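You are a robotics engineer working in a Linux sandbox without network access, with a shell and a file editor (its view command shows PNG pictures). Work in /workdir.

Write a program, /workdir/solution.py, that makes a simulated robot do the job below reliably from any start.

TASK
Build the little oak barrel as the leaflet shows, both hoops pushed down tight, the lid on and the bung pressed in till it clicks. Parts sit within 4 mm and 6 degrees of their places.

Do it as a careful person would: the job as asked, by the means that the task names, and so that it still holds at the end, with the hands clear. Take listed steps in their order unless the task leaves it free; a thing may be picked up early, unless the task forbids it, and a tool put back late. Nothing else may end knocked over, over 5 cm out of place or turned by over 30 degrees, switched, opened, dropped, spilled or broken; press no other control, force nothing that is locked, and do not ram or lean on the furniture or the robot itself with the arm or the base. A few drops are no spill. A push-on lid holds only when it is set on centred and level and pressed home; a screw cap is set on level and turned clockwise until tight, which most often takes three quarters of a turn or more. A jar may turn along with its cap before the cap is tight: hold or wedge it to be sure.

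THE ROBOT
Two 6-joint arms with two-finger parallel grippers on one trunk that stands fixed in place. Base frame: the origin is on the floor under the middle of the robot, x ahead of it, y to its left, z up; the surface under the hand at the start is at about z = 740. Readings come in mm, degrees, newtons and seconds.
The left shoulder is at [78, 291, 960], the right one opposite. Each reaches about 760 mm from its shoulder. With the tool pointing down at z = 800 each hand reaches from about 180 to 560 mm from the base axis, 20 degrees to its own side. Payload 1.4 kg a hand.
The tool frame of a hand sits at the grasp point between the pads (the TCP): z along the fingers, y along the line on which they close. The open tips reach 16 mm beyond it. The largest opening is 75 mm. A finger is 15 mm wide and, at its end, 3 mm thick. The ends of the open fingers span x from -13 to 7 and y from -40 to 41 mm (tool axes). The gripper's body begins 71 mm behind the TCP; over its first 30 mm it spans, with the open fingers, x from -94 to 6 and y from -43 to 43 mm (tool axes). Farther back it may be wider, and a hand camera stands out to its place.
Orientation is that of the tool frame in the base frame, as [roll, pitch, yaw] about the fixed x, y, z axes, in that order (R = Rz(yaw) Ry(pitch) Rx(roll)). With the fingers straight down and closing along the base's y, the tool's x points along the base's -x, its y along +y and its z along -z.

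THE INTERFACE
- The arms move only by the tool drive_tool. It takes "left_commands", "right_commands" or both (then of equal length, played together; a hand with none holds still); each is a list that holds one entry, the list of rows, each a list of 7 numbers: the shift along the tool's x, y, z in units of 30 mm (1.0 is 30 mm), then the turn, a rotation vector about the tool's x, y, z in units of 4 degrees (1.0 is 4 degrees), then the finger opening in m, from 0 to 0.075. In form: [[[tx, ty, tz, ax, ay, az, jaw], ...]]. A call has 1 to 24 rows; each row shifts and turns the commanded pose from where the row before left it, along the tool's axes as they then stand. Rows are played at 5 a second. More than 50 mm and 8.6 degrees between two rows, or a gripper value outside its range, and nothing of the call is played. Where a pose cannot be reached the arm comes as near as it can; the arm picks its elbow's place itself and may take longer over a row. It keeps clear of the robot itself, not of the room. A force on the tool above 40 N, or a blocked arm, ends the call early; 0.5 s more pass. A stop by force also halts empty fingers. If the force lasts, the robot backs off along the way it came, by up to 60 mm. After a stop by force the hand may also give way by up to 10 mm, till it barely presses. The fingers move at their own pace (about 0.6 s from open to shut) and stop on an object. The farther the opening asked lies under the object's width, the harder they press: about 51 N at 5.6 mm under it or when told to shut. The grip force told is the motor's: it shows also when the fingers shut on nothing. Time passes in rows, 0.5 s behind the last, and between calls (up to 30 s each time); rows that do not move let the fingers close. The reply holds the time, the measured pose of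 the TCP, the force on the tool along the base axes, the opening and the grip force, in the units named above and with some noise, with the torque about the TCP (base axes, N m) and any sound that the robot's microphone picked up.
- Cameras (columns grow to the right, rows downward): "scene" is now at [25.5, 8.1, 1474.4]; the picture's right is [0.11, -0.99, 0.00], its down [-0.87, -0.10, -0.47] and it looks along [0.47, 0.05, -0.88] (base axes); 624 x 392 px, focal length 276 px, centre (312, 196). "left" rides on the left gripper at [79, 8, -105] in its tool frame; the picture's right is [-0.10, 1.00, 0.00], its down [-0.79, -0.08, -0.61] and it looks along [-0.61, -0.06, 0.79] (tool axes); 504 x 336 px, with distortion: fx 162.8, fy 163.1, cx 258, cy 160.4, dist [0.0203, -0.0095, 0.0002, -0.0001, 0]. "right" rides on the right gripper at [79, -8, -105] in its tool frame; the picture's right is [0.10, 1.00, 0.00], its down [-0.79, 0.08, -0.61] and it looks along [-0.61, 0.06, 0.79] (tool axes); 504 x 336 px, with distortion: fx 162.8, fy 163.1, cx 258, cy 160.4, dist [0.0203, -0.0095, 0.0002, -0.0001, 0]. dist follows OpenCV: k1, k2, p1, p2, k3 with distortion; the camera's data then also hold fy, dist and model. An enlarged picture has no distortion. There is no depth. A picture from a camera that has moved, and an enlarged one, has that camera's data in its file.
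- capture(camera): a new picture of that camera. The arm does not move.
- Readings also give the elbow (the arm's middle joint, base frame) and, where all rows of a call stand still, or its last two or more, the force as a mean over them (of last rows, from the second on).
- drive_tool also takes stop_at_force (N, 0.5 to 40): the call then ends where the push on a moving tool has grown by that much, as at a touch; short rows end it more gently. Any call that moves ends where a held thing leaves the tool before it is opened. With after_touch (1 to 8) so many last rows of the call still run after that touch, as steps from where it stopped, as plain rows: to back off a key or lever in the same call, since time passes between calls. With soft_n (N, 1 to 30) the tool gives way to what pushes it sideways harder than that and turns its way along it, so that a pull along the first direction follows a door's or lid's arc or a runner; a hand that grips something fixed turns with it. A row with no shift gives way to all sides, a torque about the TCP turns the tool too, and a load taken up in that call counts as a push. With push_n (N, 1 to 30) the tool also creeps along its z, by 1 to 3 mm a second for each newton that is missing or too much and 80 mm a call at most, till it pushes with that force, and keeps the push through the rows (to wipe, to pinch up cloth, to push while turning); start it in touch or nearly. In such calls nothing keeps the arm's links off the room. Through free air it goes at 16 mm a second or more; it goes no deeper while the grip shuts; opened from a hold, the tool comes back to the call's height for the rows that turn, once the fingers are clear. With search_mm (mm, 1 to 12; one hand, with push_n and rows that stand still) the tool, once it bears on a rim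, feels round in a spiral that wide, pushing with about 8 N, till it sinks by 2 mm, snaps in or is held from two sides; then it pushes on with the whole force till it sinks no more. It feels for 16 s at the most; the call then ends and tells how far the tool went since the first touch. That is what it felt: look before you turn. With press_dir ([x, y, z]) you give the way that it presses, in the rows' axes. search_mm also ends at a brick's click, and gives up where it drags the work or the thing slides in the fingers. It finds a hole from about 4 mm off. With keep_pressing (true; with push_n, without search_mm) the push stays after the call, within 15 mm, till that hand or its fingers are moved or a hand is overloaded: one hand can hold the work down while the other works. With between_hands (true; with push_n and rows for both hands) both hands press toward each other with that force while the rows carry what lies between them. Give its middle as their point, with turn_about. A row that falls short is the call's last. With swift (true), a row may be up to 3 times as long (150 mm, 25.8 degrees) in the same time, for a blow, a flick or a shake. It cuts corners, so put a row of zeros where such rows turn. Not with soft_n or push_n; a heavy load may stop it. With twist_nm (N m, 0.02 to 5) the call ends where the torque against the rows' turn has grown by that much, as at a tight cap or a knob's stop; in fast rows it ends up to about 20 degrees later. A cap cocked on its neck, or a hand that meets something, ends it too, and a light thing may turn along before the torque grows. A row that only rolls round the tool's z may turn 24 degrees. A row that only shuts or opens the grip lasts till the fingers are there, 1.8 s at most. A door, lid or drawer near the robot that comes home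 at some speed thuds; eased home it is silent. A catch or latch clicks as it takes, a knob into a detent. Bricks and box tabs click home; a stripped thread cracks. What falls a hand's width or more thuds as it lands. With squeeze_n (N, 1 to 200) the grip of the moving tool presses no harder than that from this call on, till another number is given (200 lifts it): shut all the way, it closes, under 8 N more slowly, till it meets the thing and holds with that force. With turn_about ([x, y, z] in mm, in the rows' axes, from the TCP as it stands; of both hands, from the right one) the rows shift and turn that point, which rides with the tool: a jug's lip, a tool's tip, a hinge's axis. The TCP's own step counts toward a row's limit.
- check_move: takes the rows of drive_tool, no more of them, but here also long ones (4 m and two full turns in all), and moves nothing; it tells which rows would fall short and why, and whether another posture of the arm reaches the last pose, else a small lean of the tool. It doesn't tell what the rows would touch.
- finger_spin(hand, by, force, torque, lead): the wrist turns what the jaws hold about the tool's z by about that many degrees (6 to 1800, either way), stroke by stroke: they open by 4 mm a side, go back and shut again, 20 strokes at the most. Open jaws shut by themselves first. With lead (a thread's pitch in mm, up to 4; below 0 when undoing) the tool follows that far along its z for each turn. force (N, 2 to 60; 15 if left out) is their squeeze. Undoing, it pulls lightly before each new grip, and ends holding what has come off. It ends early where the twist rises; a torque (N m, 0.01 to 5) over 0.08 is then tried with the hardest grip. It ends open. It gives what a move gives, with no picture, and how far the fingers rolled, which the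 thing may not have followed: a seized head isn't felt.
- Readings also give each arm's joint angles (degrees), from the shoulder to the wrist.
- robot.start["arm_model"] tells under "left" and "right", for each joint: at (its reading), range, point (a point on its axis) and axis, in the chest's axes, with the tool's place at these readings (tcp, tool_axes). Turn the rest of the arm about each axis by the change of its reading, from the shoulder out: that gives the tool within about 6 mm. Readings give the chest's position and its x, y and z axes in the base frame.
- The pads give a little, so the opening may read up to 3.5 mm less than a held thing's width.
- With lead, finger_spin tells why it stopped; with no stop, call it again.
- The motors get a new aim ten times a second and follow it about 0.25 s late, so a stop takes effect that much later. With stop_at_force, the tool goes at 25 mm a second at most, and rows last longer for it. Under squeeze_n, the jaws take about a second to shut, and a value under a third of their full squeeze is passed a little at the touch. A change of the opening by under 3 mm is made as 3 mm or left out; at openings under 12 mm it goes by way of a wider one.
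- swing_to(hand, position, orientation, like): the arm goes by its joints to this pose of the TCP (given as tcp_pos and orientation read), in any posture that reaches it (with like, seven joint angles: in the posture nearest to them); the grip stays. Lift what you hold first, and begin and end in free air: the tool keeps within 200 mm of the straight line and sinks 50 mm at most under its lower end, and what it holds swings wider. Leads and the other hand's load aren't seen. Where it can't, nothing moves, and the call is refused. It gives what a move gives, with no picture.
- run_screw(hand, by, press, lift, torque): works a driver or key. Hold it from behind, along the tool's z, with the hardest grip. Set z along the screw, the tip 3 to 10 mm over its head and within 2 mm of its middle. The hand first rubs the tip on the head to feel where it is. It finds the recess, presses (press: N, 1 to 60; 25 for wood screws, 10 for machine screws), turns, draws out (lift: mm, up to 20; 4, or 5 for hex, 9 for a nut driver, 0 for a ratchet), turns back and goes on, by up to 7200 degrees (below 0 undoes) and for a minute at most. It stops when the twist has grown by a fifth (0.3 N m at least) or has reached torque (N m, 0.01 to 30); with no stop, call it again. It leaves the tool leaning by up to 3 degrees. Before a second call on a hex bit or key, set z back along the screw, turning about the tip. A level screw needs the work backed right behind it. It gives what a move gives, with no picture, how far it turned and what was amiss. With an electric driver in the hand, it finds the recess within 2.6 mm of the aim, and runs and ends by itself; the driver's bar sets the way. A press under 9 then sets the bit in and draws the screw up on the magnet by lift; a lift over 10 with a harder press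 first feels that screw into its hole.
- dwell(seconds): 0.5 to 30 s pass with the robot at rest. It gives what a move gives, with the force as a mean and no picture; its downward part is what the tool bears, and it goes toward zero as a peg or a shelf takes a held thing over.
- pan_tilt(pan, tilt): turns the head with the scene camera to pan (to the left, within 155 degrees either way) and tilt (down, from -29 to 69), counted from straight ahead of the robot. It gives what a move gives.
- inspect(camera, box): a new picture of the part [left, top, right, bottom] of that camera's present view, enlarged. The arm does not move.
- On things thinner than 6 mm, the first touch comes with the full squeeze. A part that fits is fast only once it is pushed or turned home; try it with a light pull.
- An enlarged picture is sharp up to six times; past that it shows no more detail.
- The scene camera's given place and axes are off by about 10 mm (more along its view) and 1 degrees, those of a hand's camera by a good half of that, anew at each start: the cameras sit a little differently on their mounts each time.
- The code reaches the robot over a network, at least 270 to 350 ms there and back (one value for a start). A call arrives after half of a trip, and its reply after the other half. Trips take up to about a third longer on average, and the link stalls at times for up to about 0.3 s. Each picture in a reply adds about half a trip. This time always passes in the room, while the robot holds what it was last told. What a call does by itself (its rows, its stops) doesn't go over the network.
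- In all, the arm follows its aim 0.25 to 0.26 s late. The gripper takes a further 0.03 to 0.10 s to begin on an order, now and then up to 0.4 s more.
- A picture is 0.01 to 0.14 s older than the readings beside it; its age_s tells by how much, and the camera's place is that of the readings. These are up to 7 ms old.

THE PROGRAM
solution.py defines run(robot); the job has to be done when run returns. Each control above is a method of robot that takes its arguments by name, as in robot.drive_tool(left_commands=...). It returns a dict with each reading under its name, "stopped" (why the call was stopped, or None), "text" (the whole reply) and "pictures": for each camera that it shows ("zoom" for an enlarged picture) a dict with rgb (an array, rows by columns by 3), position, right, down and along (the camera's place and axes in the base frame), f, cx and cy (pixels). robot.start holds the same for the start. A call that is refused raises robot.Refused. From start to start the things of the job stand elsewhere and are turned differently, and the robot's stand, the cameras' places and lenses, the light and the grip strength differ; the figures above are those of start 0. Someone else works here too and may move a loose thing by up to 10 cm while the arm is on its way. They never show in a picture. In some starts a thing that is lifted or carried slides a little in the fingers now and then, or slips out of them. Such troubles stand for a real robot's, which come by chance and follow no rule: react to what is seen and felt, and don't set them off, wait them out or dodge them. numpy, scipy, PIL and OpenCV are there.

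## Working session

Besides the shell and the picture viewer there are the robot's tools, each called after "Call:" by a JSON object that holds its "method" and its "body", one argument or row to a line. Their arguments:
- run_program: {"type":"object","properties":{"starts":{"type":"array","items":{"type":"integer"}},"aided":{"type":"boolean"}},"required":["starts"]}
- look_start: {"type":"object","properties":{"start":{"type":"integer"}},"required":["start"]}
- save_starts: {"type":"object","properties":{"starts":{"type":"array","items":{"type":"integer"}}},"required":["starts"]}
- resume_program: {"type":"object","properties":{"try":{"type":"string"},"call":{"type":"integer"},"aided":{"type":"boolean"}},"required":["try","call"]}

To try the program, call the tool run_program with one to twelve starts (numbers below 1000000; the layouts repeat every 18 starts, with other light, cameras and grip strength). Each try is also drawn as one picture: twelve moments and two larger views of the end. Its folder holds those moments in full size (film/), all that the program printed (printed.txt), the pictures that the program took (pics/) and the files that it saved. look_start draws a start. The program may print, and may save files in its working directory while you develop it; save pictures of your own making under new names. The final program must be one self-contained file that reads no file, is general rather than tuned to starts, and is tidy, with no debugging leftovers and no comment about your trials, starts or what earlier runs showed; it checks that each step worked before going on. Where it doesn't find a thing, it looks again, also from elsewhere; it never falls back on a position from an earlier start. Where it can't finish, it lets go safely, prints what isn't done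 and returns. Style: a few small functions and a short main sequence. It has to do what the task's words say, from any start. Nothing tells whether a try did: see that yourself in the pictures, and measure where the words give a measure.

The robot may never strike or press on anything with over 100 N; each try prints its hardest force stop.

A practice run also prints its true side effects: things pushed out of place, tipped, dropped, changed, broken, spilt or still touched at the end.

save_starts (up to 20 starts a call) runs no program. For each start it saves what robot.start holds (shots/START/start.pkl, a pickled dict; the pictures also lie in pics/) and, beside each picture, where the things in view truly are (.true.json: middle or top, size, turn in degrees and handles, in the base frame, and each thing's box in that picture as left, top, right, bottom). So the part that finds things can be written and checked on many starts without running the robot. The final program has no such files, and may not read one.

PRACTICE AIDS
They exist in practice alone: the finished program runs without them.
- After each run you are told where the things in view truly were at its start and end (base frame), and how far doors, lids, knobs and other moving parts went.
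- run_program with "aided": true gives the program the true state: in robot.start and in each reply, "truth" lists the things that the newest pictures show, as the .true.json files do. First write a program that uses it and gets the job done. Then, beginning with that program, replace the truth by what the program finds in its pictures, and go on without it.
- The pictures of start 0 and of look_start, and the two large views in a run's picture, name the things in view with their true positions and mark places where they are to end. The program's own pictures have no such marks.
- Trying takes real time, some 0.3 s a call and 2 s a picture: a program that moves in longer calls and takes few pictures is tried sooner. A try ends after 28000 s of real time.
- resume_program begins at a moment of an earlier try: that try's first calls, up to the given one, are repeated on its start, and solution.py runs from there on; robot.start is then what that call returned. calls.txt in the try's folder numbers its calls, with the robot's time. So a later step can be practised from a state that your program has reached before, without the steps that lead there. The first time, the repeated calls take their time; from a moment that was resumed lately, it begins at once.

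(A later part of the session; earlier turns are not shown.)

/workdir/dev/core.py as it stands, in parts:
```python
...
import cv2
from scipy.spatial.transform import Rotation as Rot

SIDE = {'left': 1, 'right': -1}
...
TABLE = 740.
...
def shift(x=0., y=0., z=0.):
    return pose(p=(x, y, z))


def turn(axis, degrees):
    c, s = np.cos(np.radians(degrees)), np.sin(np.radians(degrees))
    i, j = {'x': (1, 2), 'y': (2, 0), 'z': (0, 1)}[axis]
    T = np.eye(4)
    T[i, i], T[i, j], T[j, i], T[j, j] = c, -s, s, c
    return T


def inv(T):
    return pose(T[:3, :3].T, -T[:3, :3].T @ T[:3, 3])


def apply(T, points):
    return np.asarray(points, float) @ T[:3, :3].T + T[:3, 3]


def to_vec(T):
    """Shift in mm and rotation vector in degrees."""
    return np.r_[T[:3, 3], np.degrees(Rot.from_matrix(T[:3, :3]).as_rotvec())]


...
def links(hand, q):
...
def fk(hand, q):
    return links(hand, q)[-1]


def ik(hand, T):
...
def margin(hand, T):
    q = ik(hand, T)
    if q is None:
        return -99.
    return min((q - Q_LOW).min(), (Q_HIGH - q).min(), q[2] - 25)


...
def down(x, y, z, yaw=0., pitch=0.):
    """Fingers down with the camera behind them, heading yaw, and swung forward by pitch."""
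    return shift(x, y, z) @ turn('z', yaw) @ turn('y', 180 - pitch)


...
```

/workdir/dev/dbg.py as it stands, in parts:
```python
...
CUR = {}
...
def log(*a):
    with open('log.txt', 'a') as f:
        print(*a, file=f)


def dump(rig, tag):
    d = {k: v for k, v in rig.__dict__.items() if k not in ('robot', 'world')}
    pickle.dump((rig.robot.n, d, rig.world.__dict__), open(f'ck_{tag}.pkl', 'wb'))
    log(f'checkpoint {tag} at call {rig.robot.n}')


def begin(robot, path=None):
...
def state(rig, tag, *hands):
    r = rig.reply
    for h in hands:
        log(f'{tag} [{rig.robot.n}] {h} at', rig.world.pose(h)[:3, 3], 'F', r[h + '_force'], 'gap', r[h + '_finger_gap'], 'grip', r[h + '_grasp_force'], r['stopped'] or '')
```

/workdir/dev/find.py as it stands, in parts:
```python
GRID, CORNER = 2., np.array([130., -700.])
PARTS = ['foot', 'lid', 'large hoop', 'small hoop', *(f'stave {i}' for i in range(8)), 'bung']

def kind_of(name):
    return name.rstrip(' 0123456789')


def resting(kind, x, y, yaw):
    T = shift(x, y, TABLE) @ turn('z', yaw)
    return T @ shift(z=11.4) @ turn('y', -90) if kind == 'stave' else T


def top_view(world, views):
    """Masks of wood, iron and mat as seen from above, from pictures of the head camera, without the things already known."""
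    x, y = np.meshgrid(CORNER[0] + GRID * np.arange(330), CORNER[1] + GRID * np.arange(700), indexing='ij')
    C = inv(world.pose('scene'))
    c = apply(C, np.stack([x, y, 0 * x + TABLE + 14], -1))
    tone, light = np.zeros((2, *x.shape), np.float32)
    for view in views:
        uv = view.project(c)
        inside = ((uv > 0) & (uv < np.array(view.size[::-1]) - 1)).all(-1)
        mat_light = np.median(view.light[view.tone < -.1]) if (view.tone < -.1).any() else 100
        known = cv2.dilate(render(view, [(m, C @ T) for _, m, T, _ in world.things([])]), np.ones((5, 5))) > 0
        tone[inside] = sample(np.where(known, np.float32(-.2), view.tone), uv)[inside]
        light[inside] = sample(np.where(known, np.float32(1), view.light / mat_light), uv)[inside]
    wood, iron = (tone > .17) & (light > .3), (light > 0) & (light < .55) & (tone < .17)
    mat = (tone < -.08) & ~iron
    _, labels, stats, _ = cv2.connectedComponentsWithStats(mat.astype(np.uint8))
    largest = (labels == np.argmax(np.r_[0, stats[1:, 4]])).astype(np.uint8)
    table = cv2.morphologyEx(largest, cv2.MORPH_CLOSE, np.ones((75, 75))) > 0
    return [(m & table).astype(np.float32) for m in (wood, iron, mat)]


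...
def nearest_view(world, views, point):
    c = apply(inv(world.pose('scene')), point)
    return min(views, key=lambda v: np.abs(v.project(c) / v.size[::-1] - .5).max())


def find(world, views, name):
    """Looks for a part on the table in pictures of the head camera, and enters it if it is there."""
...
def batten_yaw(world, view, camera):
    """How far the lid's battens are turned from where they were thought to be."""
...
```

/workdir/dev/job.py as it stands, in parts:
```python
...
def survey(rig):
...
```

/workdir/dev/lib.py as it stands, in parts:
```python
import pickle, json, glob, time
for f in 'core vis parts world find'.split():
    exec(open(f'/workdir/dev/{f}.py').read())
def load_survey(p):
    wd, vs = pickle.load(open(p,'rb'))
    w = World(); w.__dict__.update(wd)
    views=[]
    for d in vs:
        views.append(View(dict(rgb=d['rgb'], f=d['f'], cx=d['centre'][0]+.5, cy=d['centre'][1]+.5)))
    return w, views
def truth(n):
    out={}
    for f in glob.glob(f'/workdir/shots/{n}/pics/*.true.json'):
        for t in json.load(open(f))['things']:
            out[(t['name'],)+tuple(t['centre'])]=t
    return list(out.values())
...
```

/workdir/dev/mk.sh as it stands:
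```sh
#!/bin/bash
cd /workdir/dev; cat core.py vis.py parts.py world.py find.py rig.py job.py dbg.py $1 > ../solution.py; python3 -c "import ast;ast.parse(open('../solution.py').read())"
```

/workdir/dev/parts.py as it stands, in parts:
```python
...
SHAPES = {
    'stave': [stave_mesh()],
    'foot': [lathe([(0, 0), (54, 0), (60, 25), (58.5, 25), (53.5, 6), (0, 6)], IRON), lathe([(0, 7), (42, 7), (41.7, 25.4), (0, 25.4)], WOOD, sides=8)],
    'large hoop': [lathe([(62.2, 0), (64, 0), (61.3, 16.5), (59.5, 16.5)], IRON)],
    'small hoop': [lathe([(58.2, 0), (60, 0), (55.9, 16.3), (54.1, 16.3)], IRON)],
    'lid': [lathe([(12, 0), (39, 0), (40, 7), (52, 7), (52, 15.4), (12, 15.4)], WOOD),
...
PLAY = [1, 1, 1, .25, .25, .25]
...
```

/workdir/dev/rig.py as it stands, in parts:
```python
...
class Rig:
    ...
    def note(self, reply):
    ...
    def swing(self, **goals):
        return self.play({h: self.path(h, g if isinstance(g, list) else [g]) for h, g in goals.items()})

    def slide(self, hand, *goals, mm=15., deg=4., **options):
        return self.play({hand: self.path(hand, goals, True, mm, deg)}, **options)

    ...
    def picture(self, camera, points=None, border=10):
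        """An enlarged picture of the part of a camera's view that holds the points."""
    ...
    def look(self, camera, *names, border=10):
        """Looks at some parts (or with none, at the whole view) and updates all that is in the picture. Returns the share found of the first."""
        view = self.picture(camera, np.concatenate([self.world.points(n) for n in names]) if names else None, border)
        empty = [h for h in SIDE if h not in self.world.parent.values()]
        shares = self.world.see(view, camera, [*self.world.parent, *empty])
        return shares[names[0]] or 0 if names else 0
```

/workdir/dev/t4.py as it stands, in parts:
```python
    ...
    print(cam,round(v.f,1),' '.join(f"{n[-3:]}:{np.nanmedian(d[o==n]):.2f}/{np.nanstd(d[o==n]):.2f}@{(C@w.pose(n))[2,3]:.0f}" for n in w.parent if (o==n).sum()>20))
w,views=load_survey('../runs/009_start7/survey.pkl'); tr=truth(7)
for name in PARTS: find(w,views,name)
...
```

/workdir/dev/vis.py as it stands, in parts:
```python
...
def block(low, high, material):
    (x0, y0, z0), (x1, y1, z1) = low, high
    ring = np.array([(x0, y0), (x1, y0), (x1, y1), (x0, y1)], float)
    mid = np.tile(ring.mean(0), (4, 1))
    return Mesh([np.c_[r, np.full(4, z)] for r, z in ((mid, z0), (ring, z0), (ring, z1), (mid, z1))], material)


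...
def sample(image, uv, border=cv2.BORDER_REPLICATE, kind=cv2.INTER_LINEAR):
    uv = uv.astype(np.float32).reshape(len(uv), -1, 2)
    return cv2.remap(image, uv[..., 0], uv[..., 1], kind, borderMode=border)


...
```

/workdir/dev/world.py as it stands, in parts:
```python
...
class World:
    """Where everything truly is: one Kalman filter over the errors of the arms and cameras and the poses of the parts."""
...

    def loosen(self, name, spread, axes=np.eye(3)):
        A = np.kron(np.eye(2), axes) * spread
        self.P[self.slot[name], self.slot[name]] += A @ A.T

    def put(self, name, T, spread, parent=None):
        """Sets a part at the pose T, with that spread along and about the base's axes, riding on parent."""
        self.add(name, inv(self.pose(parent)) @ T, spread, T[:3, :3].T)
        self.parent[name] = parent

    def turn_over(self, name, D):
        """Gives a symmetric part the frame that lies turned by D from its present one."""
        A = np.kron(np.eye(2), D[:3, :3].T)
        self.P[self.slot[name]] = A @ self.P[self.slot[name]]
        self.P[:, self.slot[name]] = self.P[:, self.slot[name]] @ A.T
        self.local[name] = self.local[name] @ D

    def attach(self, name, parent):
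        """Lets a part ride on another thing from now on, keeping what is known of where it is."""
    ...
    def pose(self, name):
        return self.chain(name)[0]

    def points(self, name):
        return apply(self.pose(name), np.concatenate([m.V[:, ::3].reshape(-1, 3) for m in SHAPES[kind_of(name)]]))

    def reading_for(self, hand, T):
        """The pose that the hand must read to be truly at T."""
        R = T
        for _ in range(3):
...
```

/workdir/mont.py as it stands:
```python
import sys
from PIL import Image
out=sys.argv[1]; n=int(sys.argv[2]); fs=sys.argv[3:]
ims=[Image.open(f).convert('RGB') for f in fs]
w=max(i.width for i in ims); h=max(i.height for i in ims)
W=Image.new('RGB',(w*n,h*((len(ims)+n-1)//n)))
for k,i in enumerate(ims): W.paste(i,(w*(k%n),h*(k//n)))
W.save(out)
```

```bash
cd /workdir/runs/012_start4; cat log.txt;  python3 ../../mont.py ../../pics/a.png 3 $(ls o*.jpg | tail -6)
```

```text
  [37] right camera: large 0.91/0.1/0.0, small 0.86/0.1/0.0, s0 1.00/0.0/0.0, s1 0.81/0.0/0.1, s3 0.71/0.2/0.7, s5 0.98/0.1/0.0, left 0.00/0.0/0.0
in hand [-0.5 -0.8 -1.  -2.  -0.4  0.9]
39.6054927908107 45
  [40] right camera: foot 0.82/1.0/0.1, lid 0.99/1.0/0.2, large 0.93/1.3/0.1, s0 0.99/1.3/0.1, s1 1.00/1.4/0.1, s2 0.60/0.9/0.0, s3 0.79/0.1/0.0, bung 0.86/1.0/0.3
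[ 3.8 -0.2 25.9  0.   0.3 -0.6]
  [42] right camera: foot 0.91/1.1/0.2, lid 0.93/1.4/0.3, large 0.92/2.2/0.2, small 1.00/3.0/0.3, s0 0.91/1.9/0.2, s2 0.98/0.6/0.3, s3 0.75/0.1/0.0, s6 0.92/0.3/0.2, bung 0.86/1.5/0.3
[ 4.   1.2 25.8  0.   0.3 -0.4]
  [43] left camera: foot 0.79/2.8/0.4, lid 0.93/3.7/0.3, s2 0.87/3.2/0.4, s3 0.98/2.4/0.2, s4 1.00/3.8/0.3, s6 0.89/3.5/0.4, s7 0.74/4.4/0.4, left 0.50/0.0/0.1
[ 3.9  1.4 25.9 -0.1  0.3 -0.3]
  [45] right camera: foot 0.85/0.3/0.1, lid 0.93/0.6/0.1, large 0.92/0.7/0.1, s0 0.80/0.5/0.1, s2 0.98/0.4/0.1, s3 0.73/0.1/0.0, bung 0.73/0.7/0.1
[ 3.2 -0.2 16.1 -0.1 -0.4  0.2]
checkpoint in at call 45
9 [ 3.4  0.4  9.2  0.2 -0.1  0.3] [46] right at [320.3 -16.5 903.6] F [0.9, 0.4, 0.1] gap 14.3 grip 56.0 
6 [ 2.1 -0.   6.1 -0.1  0.2 -0.1] [47] right at [320.3 -17.4 900.6] F [0.3, -0.2, 0.8] gap 14.3 grip 55.7 
4 [ 0.6  0.2  3.4 -0.1  0.2 -0.1] [48] right at [320.  -18.8 897.9] F [0.8, 0.3, 0.1] gap 14.3 grip 56.1 
2 [-0.1 -0.   2.1  0.  -0.  -0.3] [49] right at [320.3 -19.8 896.5] F [0.7, 0.3, -0.2] gap 14.3 grip 56.5 
0 [ 0.7 -0.2  1.   0.2 -0.1  0.1] [50] right at [320.7 -19.2 895.4] F [0.0, -0.4, 0.5] gap 14.3 grip 56.2 
-2 [ 0.5  0.7 -1.2 -0.1  0.   0.2] [51] right at [319.5 -19.2 893.2] F [1.2, 0.8, 1.9] gap 14.3 grip 56.2 
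-3 [ 0.3  0.1 -1.6 -0.1 -0.   0.1] [52] right at [320.  -19.4 892.8] F [-1.8, -2.1, 6.7] gap 14.3 grip 56.3 
  [53] right camera: foot 0.91/0.9/0.1, lid 0.90/1.0/0.1, large 0.92/1.3/0.1, s0 0.56/1.2/0.1, s2 0.87/0.8/0.1, s3 0.69/0.0/0.0
  [54] left camera: foot 0.78/0.4/0.0, lid 0.95/0.3/0.0, s2 0.94/0.4/0.0, s3 0.82/0.4/0.0, s4 1.00/0.4/0.0, s6 0.90/0.4/0.1, s7 0.82/0.5/0.1, left 0.56/0.0/0.0
[-0.1 -0.6 -1.3 -0.2 -0.1  0.1]
open [55] right at [321.  -20.1 890.8] F [-0.9, -0.7, -0.4] gap 28.2 grip 0.0 
  [57] right camera: foot 0.94/1.7/0.2, lid 1.00/2.2/0.2, large 0.96/2.5/0.2, s0 1.00/2.1/0.2, s2 0.99/1.6/0.2, s3 0.79/5.4/2.0, right 1.00/0.1/0.0
  [58] left camera: foot 0.76/0.7/0.1, lid 0.98/0.8/0.1, s2 0.93/0.8/0.1, s3 0.77/0.9/0.5, s4 1.00/1.0/0.1, s6 0.88/0.9/0.1, s7 0.84/1.2/0.1, left 0.56/0.0/0.0
[ 3.  -0.8 -1.6 -0.   2.  -0.5]
checkpoint stands at call 58
```

View /workdir/pics/a.png

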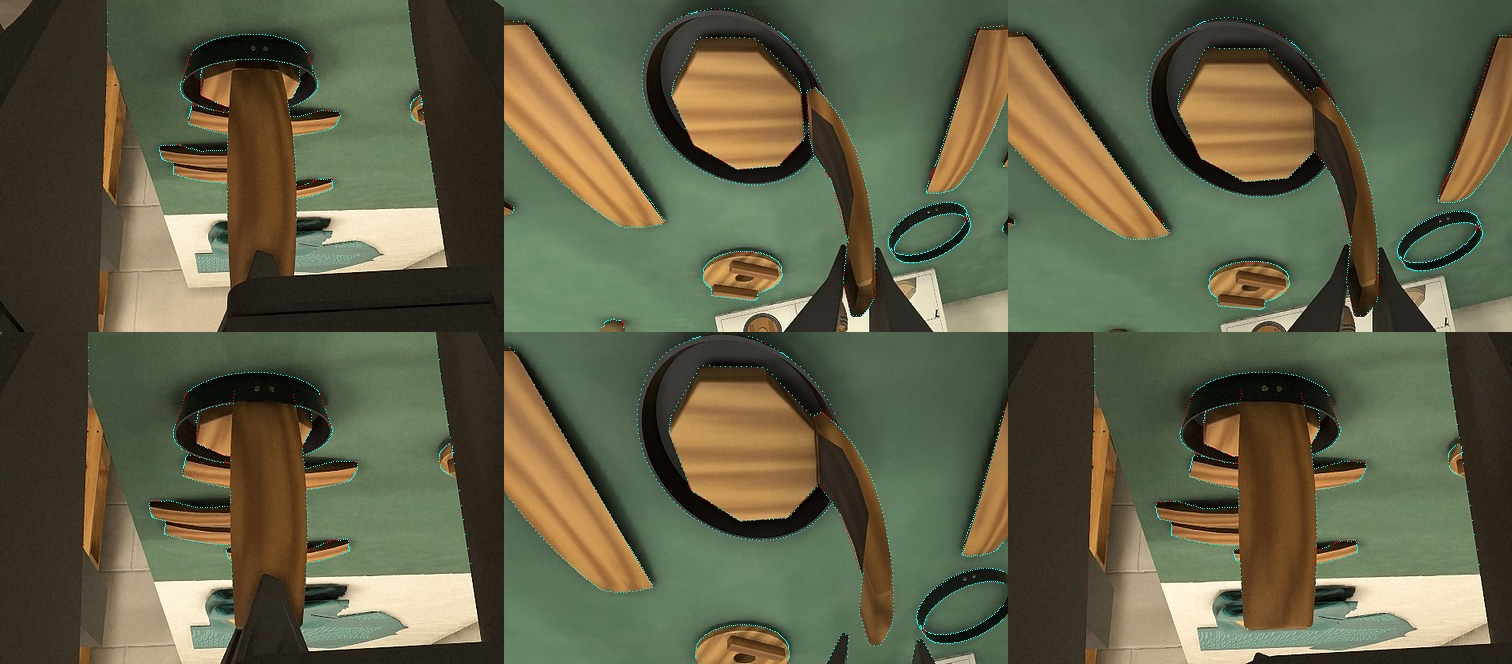

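```bash
cd /workdir/dev; python3 - <<'E'
exec(open('lib.py').read())
for n in range(18):
    tr=truth(n)
    o={}
    for t in tr:
        k=t['name']
        if 'stave' in k: o.setdefault('st',[]).append(int(t['centre'][1]))
        elif 'leaflet' in k or 'sheet' in k or (k.startswith('barrel') and k not in('barrel foot','barrel lid')): o['L']=(*map(int,t['centre']),*map(int,t['size']),t['yaw'])
        elif k in('barrel foot','barrel lid','cork bung','large hoop','small hoop'): o[k.split()[0][0]+k.split()[1][0]]=tuple(map(int,t['centre'][:2]))
    print(n,' '.join(f'{k}={sorted(v) if k=="st" else v}' for k,v in sorted(o.items())))
E
```

```text
0 bf=(521, 122) bl=(570, -55) cb=(462, -398) lh=(560, 312) sh=(626, 507) st=[-257, -176, -94, -5, 261, 339, 419, 540]
1 L=(681, 3, 873, 420, 193, 265, -88.0) bf=(377, -24) bl=(458, -229) cb=(567, -275) lh=(476, 134) sh=(485, 294) st=[-450, -320, -242, -167, 106, 181, 265, 379]
2 bf=(478, -69) bl=(559, -344) cb=(296, -546) lh=(507, 101) sh=(579, 368) st=[-458, -374, -282, -207, 64, 136, 216, 354]
3 L=(696, 106, 873, 420, 193, 265, -94.0) bf=(320, 93) bl=(516, -87) cb=(426, -123) lh=(494, 151) sh=(480, 362) st=[-355, -234, -153, -59, 211, 297, 377, 480]
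4 bf=(315, -60) bl=(538, -135) cb=(617, -365) lh=(534, 145) sh=(541, 346) st=[-485, -375, -300, -186, 51, 138, 224, 335]
5 L=(711, -74, 873, 420, 193, 265, -86.0) bf=(449, -87) bl=(530, -255) cb=(486, -419) lh=(516, 152) sh=(530, 337) st=[-506, -367, -286, -206, 37, 126, 218, 331]
6 L=(703, -105, 873, 420, 193, 265, -95.0) bf=(482, -7) bl=(472, -227) cb=(448, -358) lh=(455, 160) sh=(516, 372) st=[-419, -328, -243, -164, 83, 195, 275, 377]
7 bf=(460, 101) bl=(473, -51) cb=(313, 66) lh=(503, 280) sh=(456, 530) st=[-346, -227, -140, -58, 171, 275, 358, 498]
8 bf=(386, -11) bl=(519, -176) cb=(597, -340) lh=(514, 159) sh=(602, 370) st=[-420, -322, -237, -146, 113, 202, 280, 392]
9 L=(666, 57, 873, 420, 193, 265, -89.0) bf=(451, 32) bl=(436, -217) cb=(554, -346) lh=(453, 208) sh=(449, 376) st=[-399, -277, -180, -96, 118, 199, 290, 443]
10 L=(688, 94, 873, 420, 193, 265, -89.0) bf=(453, 155) bl=(455, -18) cb=(407, -190) lh=(493, 312) sh=(464, 490) st=[-304, -178, -87, 11, 241, 339, 423, 515]
11 L=(645, 112, 873, 420, 193, 265, -90.0) bf=(291, 53) bl=(448, -52) cb=(481, -234) lh=(453, 175) sh=(537, 475) st=[-393, -274, -183, -75, 158, 227, 317, 400]
12 L=(699, 84, 873, 420, 193, 265, -95.0) bf=(476, 63) bl=(465, -109) cb=(437, -291) lh=(460, 259) sh=(527, 430) st=[-358, -218, -148, -68, 156, 289, 373, 466]
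13 bf=(471, 76) bl=(485, -173) cb=(487, -317) lh=(508, 255) sh=(625, 418) st=[-340, -237, -143, -66, 208, 280, 369, 493]
14 L=(694, 8, 873, 420, 193, 265, -94.0) bf=(351, -32) bl=(472, -328) cb=(514, -155) lh=(481, 192) sh=(483, 366) st=[-458, -326, -250, -167, 112, 187, 275, 354]
15 L=(666, -55, 873, 420, 193, 265, -90.0) bf=(273, -37) bl=(474, -214) cb=(414, -536) lh=(462, 59) sh=(459, 360) st=[-406, -328, -242, -159, 93, 193, 277, 354]
16 L=(664, 4, 873, 420, 193, 265, -93.0) bf=(456, -64) bl=(454, -238) cb=(296, -391) lh=(460, 216) sh=(541, 484) st=[-309, -234, -121, 69, 191, 302, 373, 510]
17 bf=(506, 11) bl=(549, -152) cb=(619, -322) lh=(560, 216) sh=(569, 429) st=[-391, -280, -202, -121, 136, 242, 315, 409]
```

```bash
cd /workdir/dev; cat > plan.py <<'E'

MIRROR = np.diag([1., -1, 1, 1])
OTHER = {'left': 'right', 'right': 'left'}
SITE = shift(330, 0, TABLE)


def beads(a, b, r, n):
    return np.c_[np.linspace(a, b, n), np.full(n, r)]


def carried(T, balls):
    return np.c_[apply(T, balls[:, :3]), balls[:, 3]]


HAND = np.concatenate([*(beads((x, -35, -86), (x, 35, -86), 22, 3) for x in (-76, -44, -12)), beads((-44, 0, -110), (-44, 0, -166), 38, 3),
                       beads((0, 0, -150), (60, 0, -140), 22, 3), beads((90, -12, -120), (90, 12, -120), 32, 2)])
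BARREL = np.concatenate([carried(SITE @ turn('z', a), beads((44, 0, 22), (44, 0, 146), 24, 6)) for a in range(0, 360, 30)])


def arm_balls(hand, q, jaw):
    """Balls (x, y, z, radius) that cover the fingers, and balls that cover the rest of the arm."""
    shoulder, elbow, wrist, palm, tool = links(hand, q)
    finger = np.r_[beads((1, jaw / 2 + 1, 11), (0, jaw / 2 + 8, -60), 6, 6), beads((-12, jaw / 2 + 1, -8), (-55, jaw / 2 + 14, -55), 10, 5)]
    return carried(tool, np.r_[finger, finger * (1, -1, 1, 1)]), np.r_[
        carried(tool, HAND), beads(wrist[:3, 3], palm[:3, 3], 45, 3), beads(apply(elbow, (-60, 0, 0)), wrist[:3, 3], 45, 7),
        beads(shoulder[:3, 3], elbow[:3, 3], 50, 6)]


def part_balls(world, names):
    return np.pad(np.concatenate([np.zeros((0, 3)), *map(world.points, names)]), ((0, 0), (0, 1)), constant_values=2)


def distance(A, B):
    return (cdist(A[:, :3], B[:, :3]) - A[:, 3:] - B[:, 3]).min(initial=999)


def room(world, hand, T, jaw, obstacles):
    """How far a hand at T is from the obstacles and the table in mm, or from its joints' ends in degrees, whichever is less."""
    free = margin(hand, T)
    if free < 0:
        return free - 99
    fingers, arm = arm_balls(hand, ik(hand, T), jaw)
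    return min(free, distance(fingers, obstacles) + 12, distance(arm, obstacles), (arm[:, 2] - arm[:, 3]).min() - TABLE)


def pinch(way, pitch):
    """A hand above the origin, which its fingertips just reach; they close along x, and the hand leans by pitch along y."""
    depth = 7 * np.cos(np.radians(pitch)) + 7.4 * np.sin(np.radians(pitch))
    return shift(z=depth) @ turn('x', 180) @ turn('z', 90 * way) @ turn('y', -pitch) @ shift(1, 0, -9)


def grips(kind):
    """The hand's poses in a part's frame by which it can be taken, the best first."""
    if kind == 'stave':
        return [turn('x', end) @ shift(9) @ turn('y', -90) @ turn('z', 180) @ turn('y', -pitch) for pitch in (0, 20, 35) for end in (0, 180)]
    spots = {'foot': [turn('z', a) @ shift(55.9, 0, 11) @ turn('y', 13.5) for a in range(0, 360, 45)],
             'large hoop': [turn('z', a) @ shift(62.3, 0, 5) @ turn('y', -9.3) for a in range(0, 360, 20)],
             'small hoop': [turn('z', a) @ shift(57.9, 0, 5) @ turn('y', -14) for a in range(0, 360, 20)],
             'lid': [shift(x, 0, 18) for x in (-32.2, 32.2)],
             'bung': [turn('z', a) @ shift(z=16) for a in range(0, 180, 20)]}[kind]
    return [spot @ pinch(way, pitch) for pitch in (15, 28, 40) for spot in spots for way in (1, -1)]


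JAW = {'stave': 66, 'foot': 15, 'large hoop': 26, 'small hoop': 26, 'lid': 34, 'bung': 54}


def choose_grip(world, name, hands, goals=(), extra=np.zeros((0, 4))):
    """The room, hand, grip and goal with which a part is best taken and brought to one of the goals."""
    kind, T = kind_of(name), world.pose(name)
    obstacles = np.r_[part_balls(world, [n for n in world.parent if n != name]), extra]
    options = sorted(((min(room(world, h, T @ g, JAW[kind], obstacles), 25) - i / 1000, h, g) for h in hands for i, g in enumerate(grips(kind))), key=lambda o: -o[0])
    best = (-99, None, None, None)
    for free, hand, grip in options:
        if free <= best[0]:
            break
        goal = max(goals, key=lambda G: margin(hand, G @ grip), default=T)
        free = min(free, margin(hand, goal @ grip), margin(hand, shift(z=60) @ T @ grip))
        if free > best[0]:
            best = (free, hand, grip, goal)
    return best


def free_spot(world, name, hand, grip):
    """A place on the mat, on that hand's side, where a part is out of the way and can be taken again."""
    kind, T = kind_of(name), world.pose(name)
    obstacles = np.r_[part_balls(world, [n for n in world.parent if n != name]), BARREL]
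    own = carried(inv(T), part_balls(world, [name]))
    spots = [shift(x, y * SIDE[hand], T[2, 3]) @ turn('z', a) @ pose(T[:3, :3]) for x in range(240, 560, 20) for y in range(140, 580, 20) for a in (0, 30, -30, 60, -60, 90, -90)]
    for G in sorted(spots, key=lambda G: np.linalg.norm(to_vec(inv(T) @ G))):
        balls = carried(G, own)
        if (sample(world.mat, ((balls[:, :2] - CORNER) / GRID)[:, ::-1]).min() and distance(balls, obstacles) > 22
                and room(world, hand, G @ grip, JAW[kind], obstacles) > 18):
            return G
    raise Trouble(f'no room to put the {kind} aside')
E
python3 - <<'E'
s=open('core.py').read()
s=s.replace("from scipy.spatial.transform","from scipy.spatial.distance import cdist\nfrom scipy.spatial.transform")
open('core.py','w').write(s)
s=open('find.py').read()
s=s.replace("""    table = cv2.morphologyEx(largest, cv2.MORPH_CLOSE, np.ones((75, 75))) > 0
    return [(m & table).astype(np.float32) for m in (wood, iron, mat)]""","""    table = cv2.morphologyEx(largest, cv2.MORPH_CLOSE, np.ones((75, 75)))
    world.mat = cv2.erode(table, np.ones((21, 21)), borderValue=0)
    return [(m * table).astype(np.float32) for m in (wood, iron, mat)]""")
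open('find.py','w').write(s)
s=open('world.py').read()
s=s.replace("""    def loosen(self, name, spread, axes=np.eye(3)):
        A = np.kron(np.eye(2), axes) * spread
""","""    def loosen(self, name, spread, axes=np.eye(3), pivot=(0, 0, 0)):
        A = np.block([[axes, np.radians(np.cross(pivot, axes.T).T)], [0 * axes, axes]]) * spread
""")
s=s.replace("""    def points(self, name):
        return apply(self.pose(name), np.concatenate([m.V[:, ::3].reshape(-1, 3) for m in SHAPES[kind_of(name)]]))
""","""    def points(self, name):
        return apply(self.pose(name), POINTS[kind_of(name)])

    def on(self, parent):
        return [n for n, p in self.parent.items() if p == parent]
""")
open('world.py','w').write(s)
s=open('parts.py').read()
s=s.replace("""


PLAY""","""POINTS = {kind: np.unique(np.concatenate([m.V[:, ::-(-m.V.shape[1] // 24)].reshape(-1, 3) for m in meshes]), axis=0) for kind, meshes in SHAPES.items()}
PLAY""").replace("(53.5, 6), (0, 6)]","(53.2, 4), (0, 4)]").replace("(0, 7), (42, 7), (41.7, 25.4)","(0, 4.5), (41.7, 4.5), (41.7, 25.4)")
open('parts.py','w').write(s)
E
sed -n 12,32p parts.py
sed -i "s/'core vis parts world find'/'core vis parts world find plan'/" lib.py; sed -i 's/find.py rig.py/find.py plan.py rig.py/' mk.sh
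cat > t6.py <<'E'
exec(open('lib.py').read())
class Trouble(Exception): pass
w0,views=load_survey('../runs/009_start7/survey.pkl'); top_view(w0,views)
rng=np.random.default_rng(0)
for n in range(18):
    w=World(); w.mat=w0.mat; i=0
    for t in truth(n):
        k={'barrel foot':'foot','barrel lid':'lid','cork bung':'bung','oak stave':'stave','large hoop':'large hoop','small hoop':'small hoop'}.get(t['name'])
        if k is None: continue
        name=k
        if k=='stave': name=f'stave {i}'; i+=1
        w.put(name,resting(k,*t['centre'][:2],0 if k=='stave' else t['yaw']),[1]*6)
    t0=time.time(); out=[]
    for name in list(w.parent):
        if name=='foot': continue
        hands=['left','right']
        r=choose_grip(w,name,hands,extra=BARREL)
        if r[0]<12 or distance(part_balls(w,[name]),BARREL)<12:
            r2=choose_grip(w,name,['left' if w.pose(name)[1,3]>20 else 'right'])
            try:
                G=free_spot(w,name,r2[1],r2[2]); out.append(f'{name} {w.pose(name)[:2,3].round()} {r[0]:.0f}/{r2[0]:.0f} {r2[1][0]}->{G[:2,3].round()}'); w.put(name,G,[1]*6)
            except Trouble as e: out.append(f'{name} {w.pose(name)[:2,3]} FAIL {r[0]:.0f} {r2[0]:.0f}')
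    yaw=to_vec(w.pose('foot'))[5]; goals=[SITE@turn('z',22.5+45*round((yaw-22.5)/45))]
    r=choose_grip(w,'foot',['left','right'],goals)
    print(n,f'foot {r[0]:.0f} {r[1]}',out,round(time.time()-t0,1))
E
python3 t6.py
```

```text
        rings.append(np.c_[np.r_[r * np.c_[np.cos(a), np.sin(a)], inner] - (53, 0), np.full(9, z)])
    return Mesh([0 * rings[0] + rings[0].mean(0), *rings, 0 * rings[0] + rings[-1].mean(0)], WOOD)


SHAPES = {
    'stave': [stave_mesh()],
    'foot': [lathe([(0, 0), (54, 0), (60, 25), (58.5, 25), (53.2, 4), (0, 4)], IRON), lathe([(0, 4.5), (41.7, 4.5), (41.7, 25.4), (0, 25.4)], WOOD, sides=8)],
    'large hoop': [lathe([(62.2, 0), (64, 0), (61.3, 16.5), (59.5, 16.5)], IRON)],
    'small hoop': [lathe([(58.2, 0), (60, 0), (55.9, 16.3), (54.1, 16.3)], IRON)],
    'lid': [lathe([(12, 0), (39, 0), (40, 7), (52, 7), (52, 15.4), (12, 15.4)], WOOD),
            *(block((s * 32.2 - 5.3, -31.4, 15.4), (s * 32.2 + 5.3, 31.4, 29.6), WOOD) for s in (1, -1))],
    'bung': [lathe([(0, 0), (10, 0), (11.4, 2), (11.5, 11), (14.5, 11), (15.3, 28), (13.3, 30), (0, 30)], WOOD, 32)],
}
POINTS = {kind: np.unique(np.concatenate([m.V[:, ::-(-m.V.shape[1] // 24)].reshape(-1, 3) for m in meshes]), axis=0) for kind, meshes in SHAPES.items()}
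PLAY = [1, 1, 1, .25, .25, .25]


def finger(side):
    rows = ((16, -4.5, 6.4, .1, 2.5, 1.5), (13, -6.7, 7, 0, 3.1, 2.5), (1, -17.2, 7.2, 0, 5.2, 5), (-12, -28.7, 7.8, .8, 7.2, 12),
            (-30, -44, 9.6, 1.8, 12.7, 22), (-45, -58, 11, 2.5, 18, 28))
    rings = [np.array([(a, i, z), (b, i, z), (b, t, z), (a, u, z)]) * (1, side, 1) for z, a, b, i, t, u in rows]
0 foot 25 left ['stave 0 [401.  -5.] -35/25 r->[ 540. -240.]', 'stave 1 [416. -94.] -8/25 r->[ 360. -340.]'] 1.7
1 foot 25 left ['stave 4 [291. 106.] -1/22 l->[400. 440.]'] 1.4
2 foot 25 right ['stave 4 [332.  64.] -31/19 l->[520. 220.]'] 0.9
3 foot 25 left ['stave 0 [315. -59.] -35/25 r->[ 480. -200.]'] 0.8
4 foot 25 left ['stave 4 [309.  51.] -37/20 l->[320. 420.]'] 1.3
5 foot 25 left ['stave 4 [390.  37.] -42/25 l->[380. 420.]', 'stave 5 [312. 126.] 3/25 l->[340. 140.]'] 1.5
6 foot 25 left ['stave 4 [255.  83.] -9/25 l->[320. 460.]'] 1.4
7 foot 25 left ['stave 0 [297. -58.] -36/25 r->[ 480. -160.]', 'bung [313.  66.] -15/25 l->[420. 200.]'] 1.1
8 foot 25 left ['stave 4 [329. 113.] -9/25 l->[320. 480.]'] 1.5
9 foot 25 left ['stave 0 [388. -96.] -9/25 r->[ 520. -140.]', 'stave 4 [261. 118.] 12/25 l->[260. 520.]'] 2.0
10 foot 25 left ['stave 0 [283.  11.] -34/25 r->[ 500. -160.]', 'stave 1 [293. -87.] -14/25 r->[ 440. -300.]', 'lid [455. -18.] -43/25 r->[ 540. -340.]'] 2.5
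11 foot 25 left ['stave 0 [246. -75.] -7/25 r->[ 540. -200.]', 'lid [448. -52.] -5/25 r->[ 480. -340.]'] 2.2
12 foot 25 left ['stave 0 [259. -68.] -20/25 r->[ 440. -220.]'] 0.7
13 foot 25 left ['stave 0 [343. -66.] -33/23 r->[ 340. -420.]'] 1.3
14 foot 25 right ['stave 4 [275. 112.] 5/21 l->[320. 440.]'] 1.3
15 foot 25 right ['stave 4 [270.  93.] -12/25 l->[480. 220.]'] 0.9
16 foot 25 right ['stave 0 [275.  69.] -29/25 l->[480. 340.]', 'stave 1 [ 281. -121.] 5/25 r->[ 320. -140.]'] 1.4
17 foot 25 right ['stave 0 [ 369. -121.] 11/25 r->[ 260. -320.]'] 1.1
```

```bash
cd /workdir/dev; python3 - <<'E'
s=open('plan.py').read()
s+='''

def raised(T, z):
    return shift(z=max(0, z - T[2, 3])) @ T


def rest(hand):
    return down(270, 330 * SIDE[hand], 960, 0, 10)


def route(world, hand, goal, jaw, vias=()):
    """Poses that take a hand, and what it holds, to a goal by its joints without touching anything."""
    start, held, other = world.pose(hand), world.on(hand), OTHER[hand]
    load = carried(inv(start), part_balls(world, held))
    there = ik(other, world.pose(other))
    obstacles = np.concatenate([part_balls(world, [n for n in world.parent if n not in held]),
                                *arm_balls(other, world.q[other] if there is None else there, world.gap[other])])

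    def clear(q):
        balls = np.concatenate([*arm_balls(hand, q, jaw), carried(fk(hand, q), load)])
        return min(distance(balls, obstacles), (balls[:, 2] - balls[:, 3]).min() - TABLE)

    routes = [[], *([via] for via in vias)]
    for z in (900, 980):
        routes += [[raised(goal, z)], [raised(start, z)], [raised(start, z), raised(goal, z)], [raised(start, z), rest(hand), raised(goal, z)]]
    first, last, best = ik(hand, start), ik(hand, goal), (-999, None)
    if last is None:
        raise Trouble(f'the {hand} hand cannot reach {goal[:3, 3].round()}')
    first = world.q[hand] if first is None else first
    enough = min(25, clear(first) - 3, clear(last) - 3)
    for way in [r for r in routes if all(margin(hand, T) > 6 for T in r)]:
        Q = [first, *(ik(hand, T) for T in way), last]
        least = min(clear(q) for a, b in zip(Q, Q[1:]) for q in np.linspace(a, b, int(np.abs(b - a).max() / 5) + 2))
        best = max(best, (least, way), key=lambda b: b[0])
        if least >= enough:
            break
    if best[0] < min(enough, 3):
        raise Trouble(f'no clear way for the {hand} hand')
    return [*best[1], goal]
'''
open('plan.py','w').write(s)
s=open('rig.py').read()
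s=s.replace('''    def slide(self''','''    def go(self, hand, goal, vias=()):
        return self.swing(**{hand: route(self.world, hand, goal, self.jaw[hand], vias)})

    def slide(self''')
s+='''
    def check(self, camera, name, *others):
        if self.look(camera, name, *others) < .5:
            raise Trouble(f'the {kind_of(name)} is not where it was')
'''
open('rig.py','w').write(s)
E
cat > job.py <<'E'

MEETING = {-1: shift(330, 140, 950) @ turn('z', 105) @ turn('y', -40) @ turn('x', -10),
           1: shift(283, 115, 927) @ turn('z', 72) @ turn('y', -53) @ turn('x', -12)}
WIDTH = {'stave': 47.5, 'foot': 1.5, 'large hoop': 1.5, 'small hoop': 1.5, 'lid': 10, 'bung': 29}
STAVES = [n for n in PARTS if kind_of(n) == 'stave']
FLOOR = 4.3


def mirrored(T, side):
    return T if side > 0 else MIRROR @ T @ MIRROR


def face_grip(way, back=0.):
    """The hand on the top end of a stave, a finger on each face."""
    return shift(-5.7, 0, 70) @ turn('y', -13) @ shift(z=back) @ turn('x', 180) @ turn('z', 90 * way) @ turn('y', -20) @ shift(5.5)


def seat(azimuth, out=0., up=0., lean=0.):
    """A stave's pose in the foot's frame."""
    return turn('z', azimuth) @ shift(47 + out, 0, FLOOR + up) @ turn('y', lean) @ shift(6, 0, 80)


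def heading(v):
    return np.degrees(np.arctan2(v[1], v[0]))


def park(rig):
    w = rig.world
    rig.swing(**{h: [raised(w.pose(h), 940), down(150, 560 * s, 990, 70 * s, 10)] for h, s in SIDE.items()})


def survey(rig):
    w = rig.world
    park(rig)
    rig.note(rig.robot.pan_tilt(pan=0, tilt=62))
    rig.picture('scene')
    views = [rig.picture('scene', [(x, y + d, 750) for x in (160, 720) for d in (-200, 200)], 0) for y in (-430, 430, 0)]
    for name in PARTS:
        find(w, views, name)
    w.local['lid'] = w.local['lid'] @ turn('z', batten_yaw(w, nearest_view(w, views, w.pose('lid')[:3, 3]), 'scene'))


def calibrate(rig):
    for jaw, spot in ((75, (330, 330, 920, 0, 0)), (14, (380, 170, 880, -30, 15)), (75, (300, 400, 870, 35, -10))):
        rig.jaw = {h: jaw for h in SIDE}
        rig.swing(**{h: mirrored(down(*spot), s) for h, s in SIDE.items()})
        for h in SIDE:
            rig.look(h + ' camera')
    rig.swing(**{h: rest(h) for h in SIDE})


def take(rig, name, hand, grip):
    """Grips a part that lies on the table, and lifts it."""
    w, kind, camera = rig.world, kind_of(name), hand + ' camera'
    rig.jaw[hand] = JAW[kind]
    rig.go(hand, shift(z=70) @ w.pose(name) @ grip)
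    rig.check(camera, name)
    rig.slide(hand, shift(z=26) @ w.pose(name) @ grip)
    rig.check(camera, name)
    rig.slide(hand, w.pose(name) @ grip, mm=5, stop_at_force=15)
    state(rig, 'down', hand)
    gap = rig.grip(hand, 0)
    state(rig, 'gripped', hand)
    w.attach(name, hand)
    w.loosen(name, [1.5, 1.5, 1.5, 3, 3, 3], pivot=grip[:3, 3])
    rig.slide(hand, shift(z=70) @ w.pose(hand), mm=15)
    rig.check(camera, name)
    state(rig, 'lifted', hand)
    log('in hand', to_vec(w.local[name] @ grip))


def holding(world, name, T):
    """The hand's pose that brings the part it holds to T."""
    return T @ inv(world.local[name])


def put_down(rig, name, goal):
    w, hand, kind = rig.world, rig.world.parent[name], kind_of(name)
    rig.go(hand, holding(w, name, shift(z=50) @ goal))
    rig.check(hand + ' camera', name)
    rig.slide(hand, holding(w, name, shift(z=10) @ goal))
    rig.slide(hand, holding(w, name, shift(z=-1.5) @ goal), mm=3, stop_at_force=10)
    state(rig, 'put', hand)
    rig.grip(hand, JAW[kind])
    w.put(name, goal, [3, 3, .5, *([1, .3] if kind == 'stave' else [.2, .2]), 2])
    rig.slide(hand, shift(z=70) @ w.pose(hand))
    rig.check(hand + ' camera', name)


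def clear_site(rig):
    """Puts aside the parts that would be in the barrel's way, or out of reach behind it."""
    w = rig.world
    for name in [n for n in w.on(None) if n != 'foot']:
        if distance(part_balls(w, [name]), BARREL) > 12 and choose_grip(w, name, SIDE, extra=BARREL)[0] > 12:
            continue
        y = w.pose(name)[1, 3]
        middle = np.median([w.pose(n)[1, 3] for n in STAVES]) if name in STAVES and abs(y) < 70 else 0
        _, hand, grip, _ = choose_grip(w, name, ['left' if y > middle else 'right'])
        goal = free_spot(w, name, hand, grip)
        log('aside', name, hand, goal[:3, 3])
        take(rig, name, hand, grip)
        put_down(rig, name, goal)
        rig.go(hand, rest(hand))


def set_foot(rig):
    """Sets the foot where both hands reach all round it, with a corner toward the robot."""
    w = rig.world
    w.turn_over('foot', turn('z', -45 * np.floor(heading(w.pose('foot')[:3, 0]) / 45)))
    _, hand, grip, goal = choose_grip(w, 'foot', SIDE, [SITE @ turn('z', 22.5)])
    take(rig, 'foot', hand, grip)
    put_down(rig, 'foot', goal)
    w.turn_over('foot', turn('z', 0))
    rig.go(hand, rest(hand))


def hand_over(rig, name, way):
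    w, giver = rig.world, rig.world.parent[name]
    taker, side = OTHER[giver], SIDE[giver]
    if w.local[name][0, 2] > 0:
        w.turn_over(name, turn('x', 180))
    grip = lambda back: mirrored(face_grip(way, back), side)
    rig.jaw[taker] = 38
    rig.go(giver, holding(w, name, mirrored(MEETING[way], side)))
    rig.go(taker, w.pose(name) @ grip(75))
    rig.check(giver + ' camera', name)
    rig.look(taker + ' camera', name)
    rig.slide(taker, w.pose(name) @ grip(38))
    rig.look(taker + ' camera', name)
    rig.slide(taker, w.pose(name) @ grip(0), mm=8)
    gap = rig.grip(taker, 0)
    state(rig, 'both', taker, giver)
    w.attach(name, taker)
    w.loosen(name, [1, 1, 1, 1, 1.5, 1.5], pivot=(-3, 0, 60))
    rig.grip(giver, 70)
    rig.slide(giver, w.pose(giver) @ shift(z=-50), mm=20)
    rig.look(giver + ' camera', name)
    rig.look(taker + ' camera', name)
    log('in hand', to_vec(inv(grip(0)) @ inv(w.local[name])))
    rig.go(giver, rest(giver))


def insert(rig, name, azimuth):
    w, hand = rig.world, rig.world.parent[name]
    camera = hand + ' camera'
    at = lambda out, up, a=azimuth: holding(w, name, w.pose('foot') @ seat(a, out, up, 1.5))
    rel = lambda: to_vec(inv(w.pose('foot') @ seat(azimuth) @ shift(-6, 0, -80)) @ w.pose(name) @ shift(-6, 0, -80))
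    rig.go(hand, at(40, 45), [at(70, 60, azimuth + d) for d in (-30, 30, -60, 60)])
    rig.check(camera, 'foot', name)
    rig.slide(hand, at(14, 30), mm=10)
    rig.look(camera, 'foot', name)
    rig.slide(hand, at(3.5, 28), mm=5)
    rig.look(camera, 'foot', name)
    state(rig, f'above {rel()}', hand)
    rig.slide(hand, at(3.3, 25), at(3, 14), at(1.5, 6), mm=3, stop_at_force=10)
    state(rig, f'in {rel()}', hand)
    rig.slide(hand, at(.5, -1.5), mm=2, stop_at_force=8)
    state(rig, f'seated {rel()}', hand)
    rig.grip(hand, 28)
    w.attach(name, 'foot')
    w.loosen('foot', [.5, .5, 0, 0, 0, .3])
    for n in w.on('foot'):
        w.loosen(n, [.5, .5, .3, .7, 1, .7], pivot=(-6, 0, -75))
    up = w.pose(name) @ turn('y', -13)
    rig.slide(hand, shift(*45 * up[:3, 2]) @ w.pose(hand), mm=10)
    share = rig.look(camera, name, 'foot')
    log('stands', share, rel())


def stand_staves(rig):
    w = rig.world
    loose = {h: [n for n in STAVES if w.parent[n] is None and w.pose(n)[1, 3] * s > 0] for h, s in SIDE.items()}
    for giver in sorted(SIDE, key=lambda h: -len(loose[h])):
        side = SIDE[giver]
        for k, name in enumerate(sorted(loose[giver], key=lambda n: abs(w.pose(n)[1, 3]))):
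            world_az = 157.5 - 45 * (len(loose[giver]) - 1 - k)
            _, _, grip, _ = choose_grip(w, name, [giver])
            log('==', name, giver, world_az)
            take(rig, name, giver, grip)
            hand_over(rig, name, 1 if world_az < 45 else -1)
            insert(rig, name, world_az * side - 22.5)
            rig.go(OTHER[giver], rest(OTHER[giver]))
            dump(rig, f's{len(w.on("foot"))}')
E
cat > e6.py <<'E'

def run(robot):
    rig = begin(robot)
    CUR['keep'] = True
    survey(rig)
    calibrate(rig)
    clear_site(rig)
    dump(rig, 'clear')
    set_foot(rig)
    dump(rig, 'foot')
    stand_staves(rig)
E
./mk.sh e6.py
```

```text
(no output)
```

Call:
{"method": "run_program", "body": {
  "starts": [4]
}}

```text
start 4: the program crashed; ended at 41 s after 24 calls; force stops 0; side effects: none; picture: runs/013_start4/film.png
truly, at the start (base frame, mm): barrel foot middle [315.0, -60.0, 752.0], turned 85.0 degrees; oak stave middle [338.0, -186.0, 751.0], turned -159.0 degrees; oak stave middle [300.0, -300.0, 751.0], turned -148.0 degrees; oak stave middle [310.0, -375.0, 751.0], turned -177.0 degrees; oak stave middle [384.0, -485.0, 751.0], turned 165.0 degrees; oak stave middle [309.0, 51.0, 751.0], turned -148.0 degrees; oak stave middle [362.0, 138.0, 751.0], turned -148.0 degrees; oak stave middle [338.0, 224.0, 751.0], turned 126.0 degrees; oak stave middle [327.0, 335.0, 751.0], turned 147.0 degrees; large hoop middle [534.0, 145.0, 748.0], turned -170.0 degrees; small hoop middle [541.0, 346.0, 748.0], turned 26.0 degrees; barrel lid middle [538.0, -135.0, 755.0], turned -42.0 degrees; cork bung middle [617.0, -365.0, 755.0], turned -24.0 degrees
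truly, at the end (base frame, mm): barrel foot middle [315.0, -60.0, 752.0], turned 85.0 degrees; oak stave middle [338.0, -186.0, 751.0], turned -159.0 degrees; oak stave middle [300.0, -300.0, 751.0], turned -148.0 degrees; oak stave middle [310.0, -375.0, 751.0], turned -177.0 degrees; oak stave middle [384.0, -485.0, 751.0], turned 165.0 degrees; oak stave middle [309.0, 51.0, 751.0], turned -148.0 degrees; oak stave middle [362.0, 138.0, 751.0], turned -148.0 degrees; oak stave middle [338.0, 224.0, 751.0], turned 126.0 degrees; oak stave middle [327.0, 335.0, 751.0], turned 147.0 degrees; large hoop middle [534.0, 145.0, 748.0], turned -170.0 degrees; small hoop middle [541.0, 346.0, 748.0], turned 26.0 degrees; barrel lid middle [538.0, -135.0, 755.0], turned -42.0 degrees; cork bung middle [617.0, -365.0, 755.0], turned -24.0 degrees; barrel leaflet middle [757.0, -18.0, 873.0], turned -89.0 degrees
Traceback (most recent call last):
  File "solution.py", line 1044, in run
    clear_site(rig)
    ~~~~~~~~~~^^^^^
  File "solution.py", line 874, in clear_site
    take(rig, name, hand, grip)
    ~~~~^^^^^^^^^^^^^^^^^^^^^^^
  File "solution.py", line 840, in take
    rig.check(camera, name)
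    ~~~~~~~~~^^^^^^^^^^^^^^
  File "solution.py", line 773, in check
    raise Trouble(f'the {kind_of(name)} is not where it was')
<run_path>.Trouble: the stave is not where it was
```

```bash
cd /workdir/runs/013_start4; cat log.txt | cut -c1-220; tail -9 calls.txt;  python3 ../../mont.py ../../pics/a.png 2 $(ls o*.jpg | tail -2)
```

```text
  [8] left camera: foot 0.80/31.7/2.2, lid 0.83/35.4/1.6, large 0.85/25.8/2.4, small 0.90/19.9/2.4, s0 0.99/25.0/2.5, s1 0.99/21.9/2.2, s2 0.65/36.6/2.4, s3 0.77/28.0/2.6, s5 1.00/18.5/2.4, bung 0.80/44.6/2.5, left 0.75/
  [9] right camera: foot 0.78/22.9/2.9, lid 0.64/20.6/3.1, large 0.90/30.5/3.0, small 0.96/38.4/3.1, s0 0.50/28.3/3.0, s1 0.65/31.3/3.1, s2 0.99/18.9/3.1, s3 0.54/25.6/3.0, s4 1.00/16.8/3.1, s6 1.00/17.6/3.1, s7 0.99/14.
  [11] left camera: foot 0.67/5.5/0.6, lid 0.83/6.4/0.6, large 0.93/5.1/0.6, small 0.91/5.0/0.6, s0 0.90/4.7/0.9, s1 1.00/4.7/0.6, s2 0.64/6.1/0.4, s3 0.87/5.0/0.3, s4 0.81/7.4/0.5, s5 0.94/4.9/0.7, s6 0.48/6.9/0.6, s7 0
  [12] right camera: foot 0.75/6.5/0.9, lid 0.86/6.7/0.9, large 0.86/8.5/0.9, small 0.97/10.6/0.9, s0 0.64/8.0/0.8, s1 0.56/8.8/0.8, s2 1.00/5.9/1.0, s3 0.63/7.0/0.8, s5 0.73/10.1/0.8, s6 0.96/6.0/0.9, bung 0.88/7.8/0.9,
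  [14] left camera: large 0.90/3.7/0.3, small 0.67/3.2/0.3, s0 0.71/3.4/0.3, s1 0.92/3.3/0.4, s5 1.00/3.0/0.4, left 0.59/0.3/0.2
  [15] right camera: foot 0.71/4.6/0.3, lid 0.87/4.2/0.3, s2 0.66/4.3/0.3, s4 1.00/4.0/0.4, s6 1.00/4.2/0.5, s7 0.99/3.9/0.3, right 0.76/0.1/0.2
aside stave 3 left [380.  400.  751.5]
  [18] left camera: foot 0.75/2.1/0.4, s0 0.93/1.7/0.4, s3 1.00/1.7/0.3
  [20] left camera: foot 0.83/1.1/0.1, s0 0.71/1.0/0.2, s3 1.00/0.9/0.2
down [21] left at [313.4  45.6 819.2] F [-0.9, 1.4, 0.7] gap 66.0 grip 0.1 
gripped [22] left at [313.6  45.7 819.3] F [-0.6, -0.2, -0.2] gap 0.0 grip 43.1 
  [24] left camera: foot 0.83/1.0/0.1, lid 0.94/1.3/0.2, large 0.91/1.0/0.2, s0 0.99/1.1/0.1, s3 0.00/0.1/0.0
16 28.3 s drive_tool
17 32.9 s drive_tool
18 33.2 s inspect
19 34.6 s drive_tool
20 34.9 s inspect
21 36.2 s drive_tool
22 38.1 s drive_tool
23 40.1 s drive_tool
24 40.5 s inspect
```

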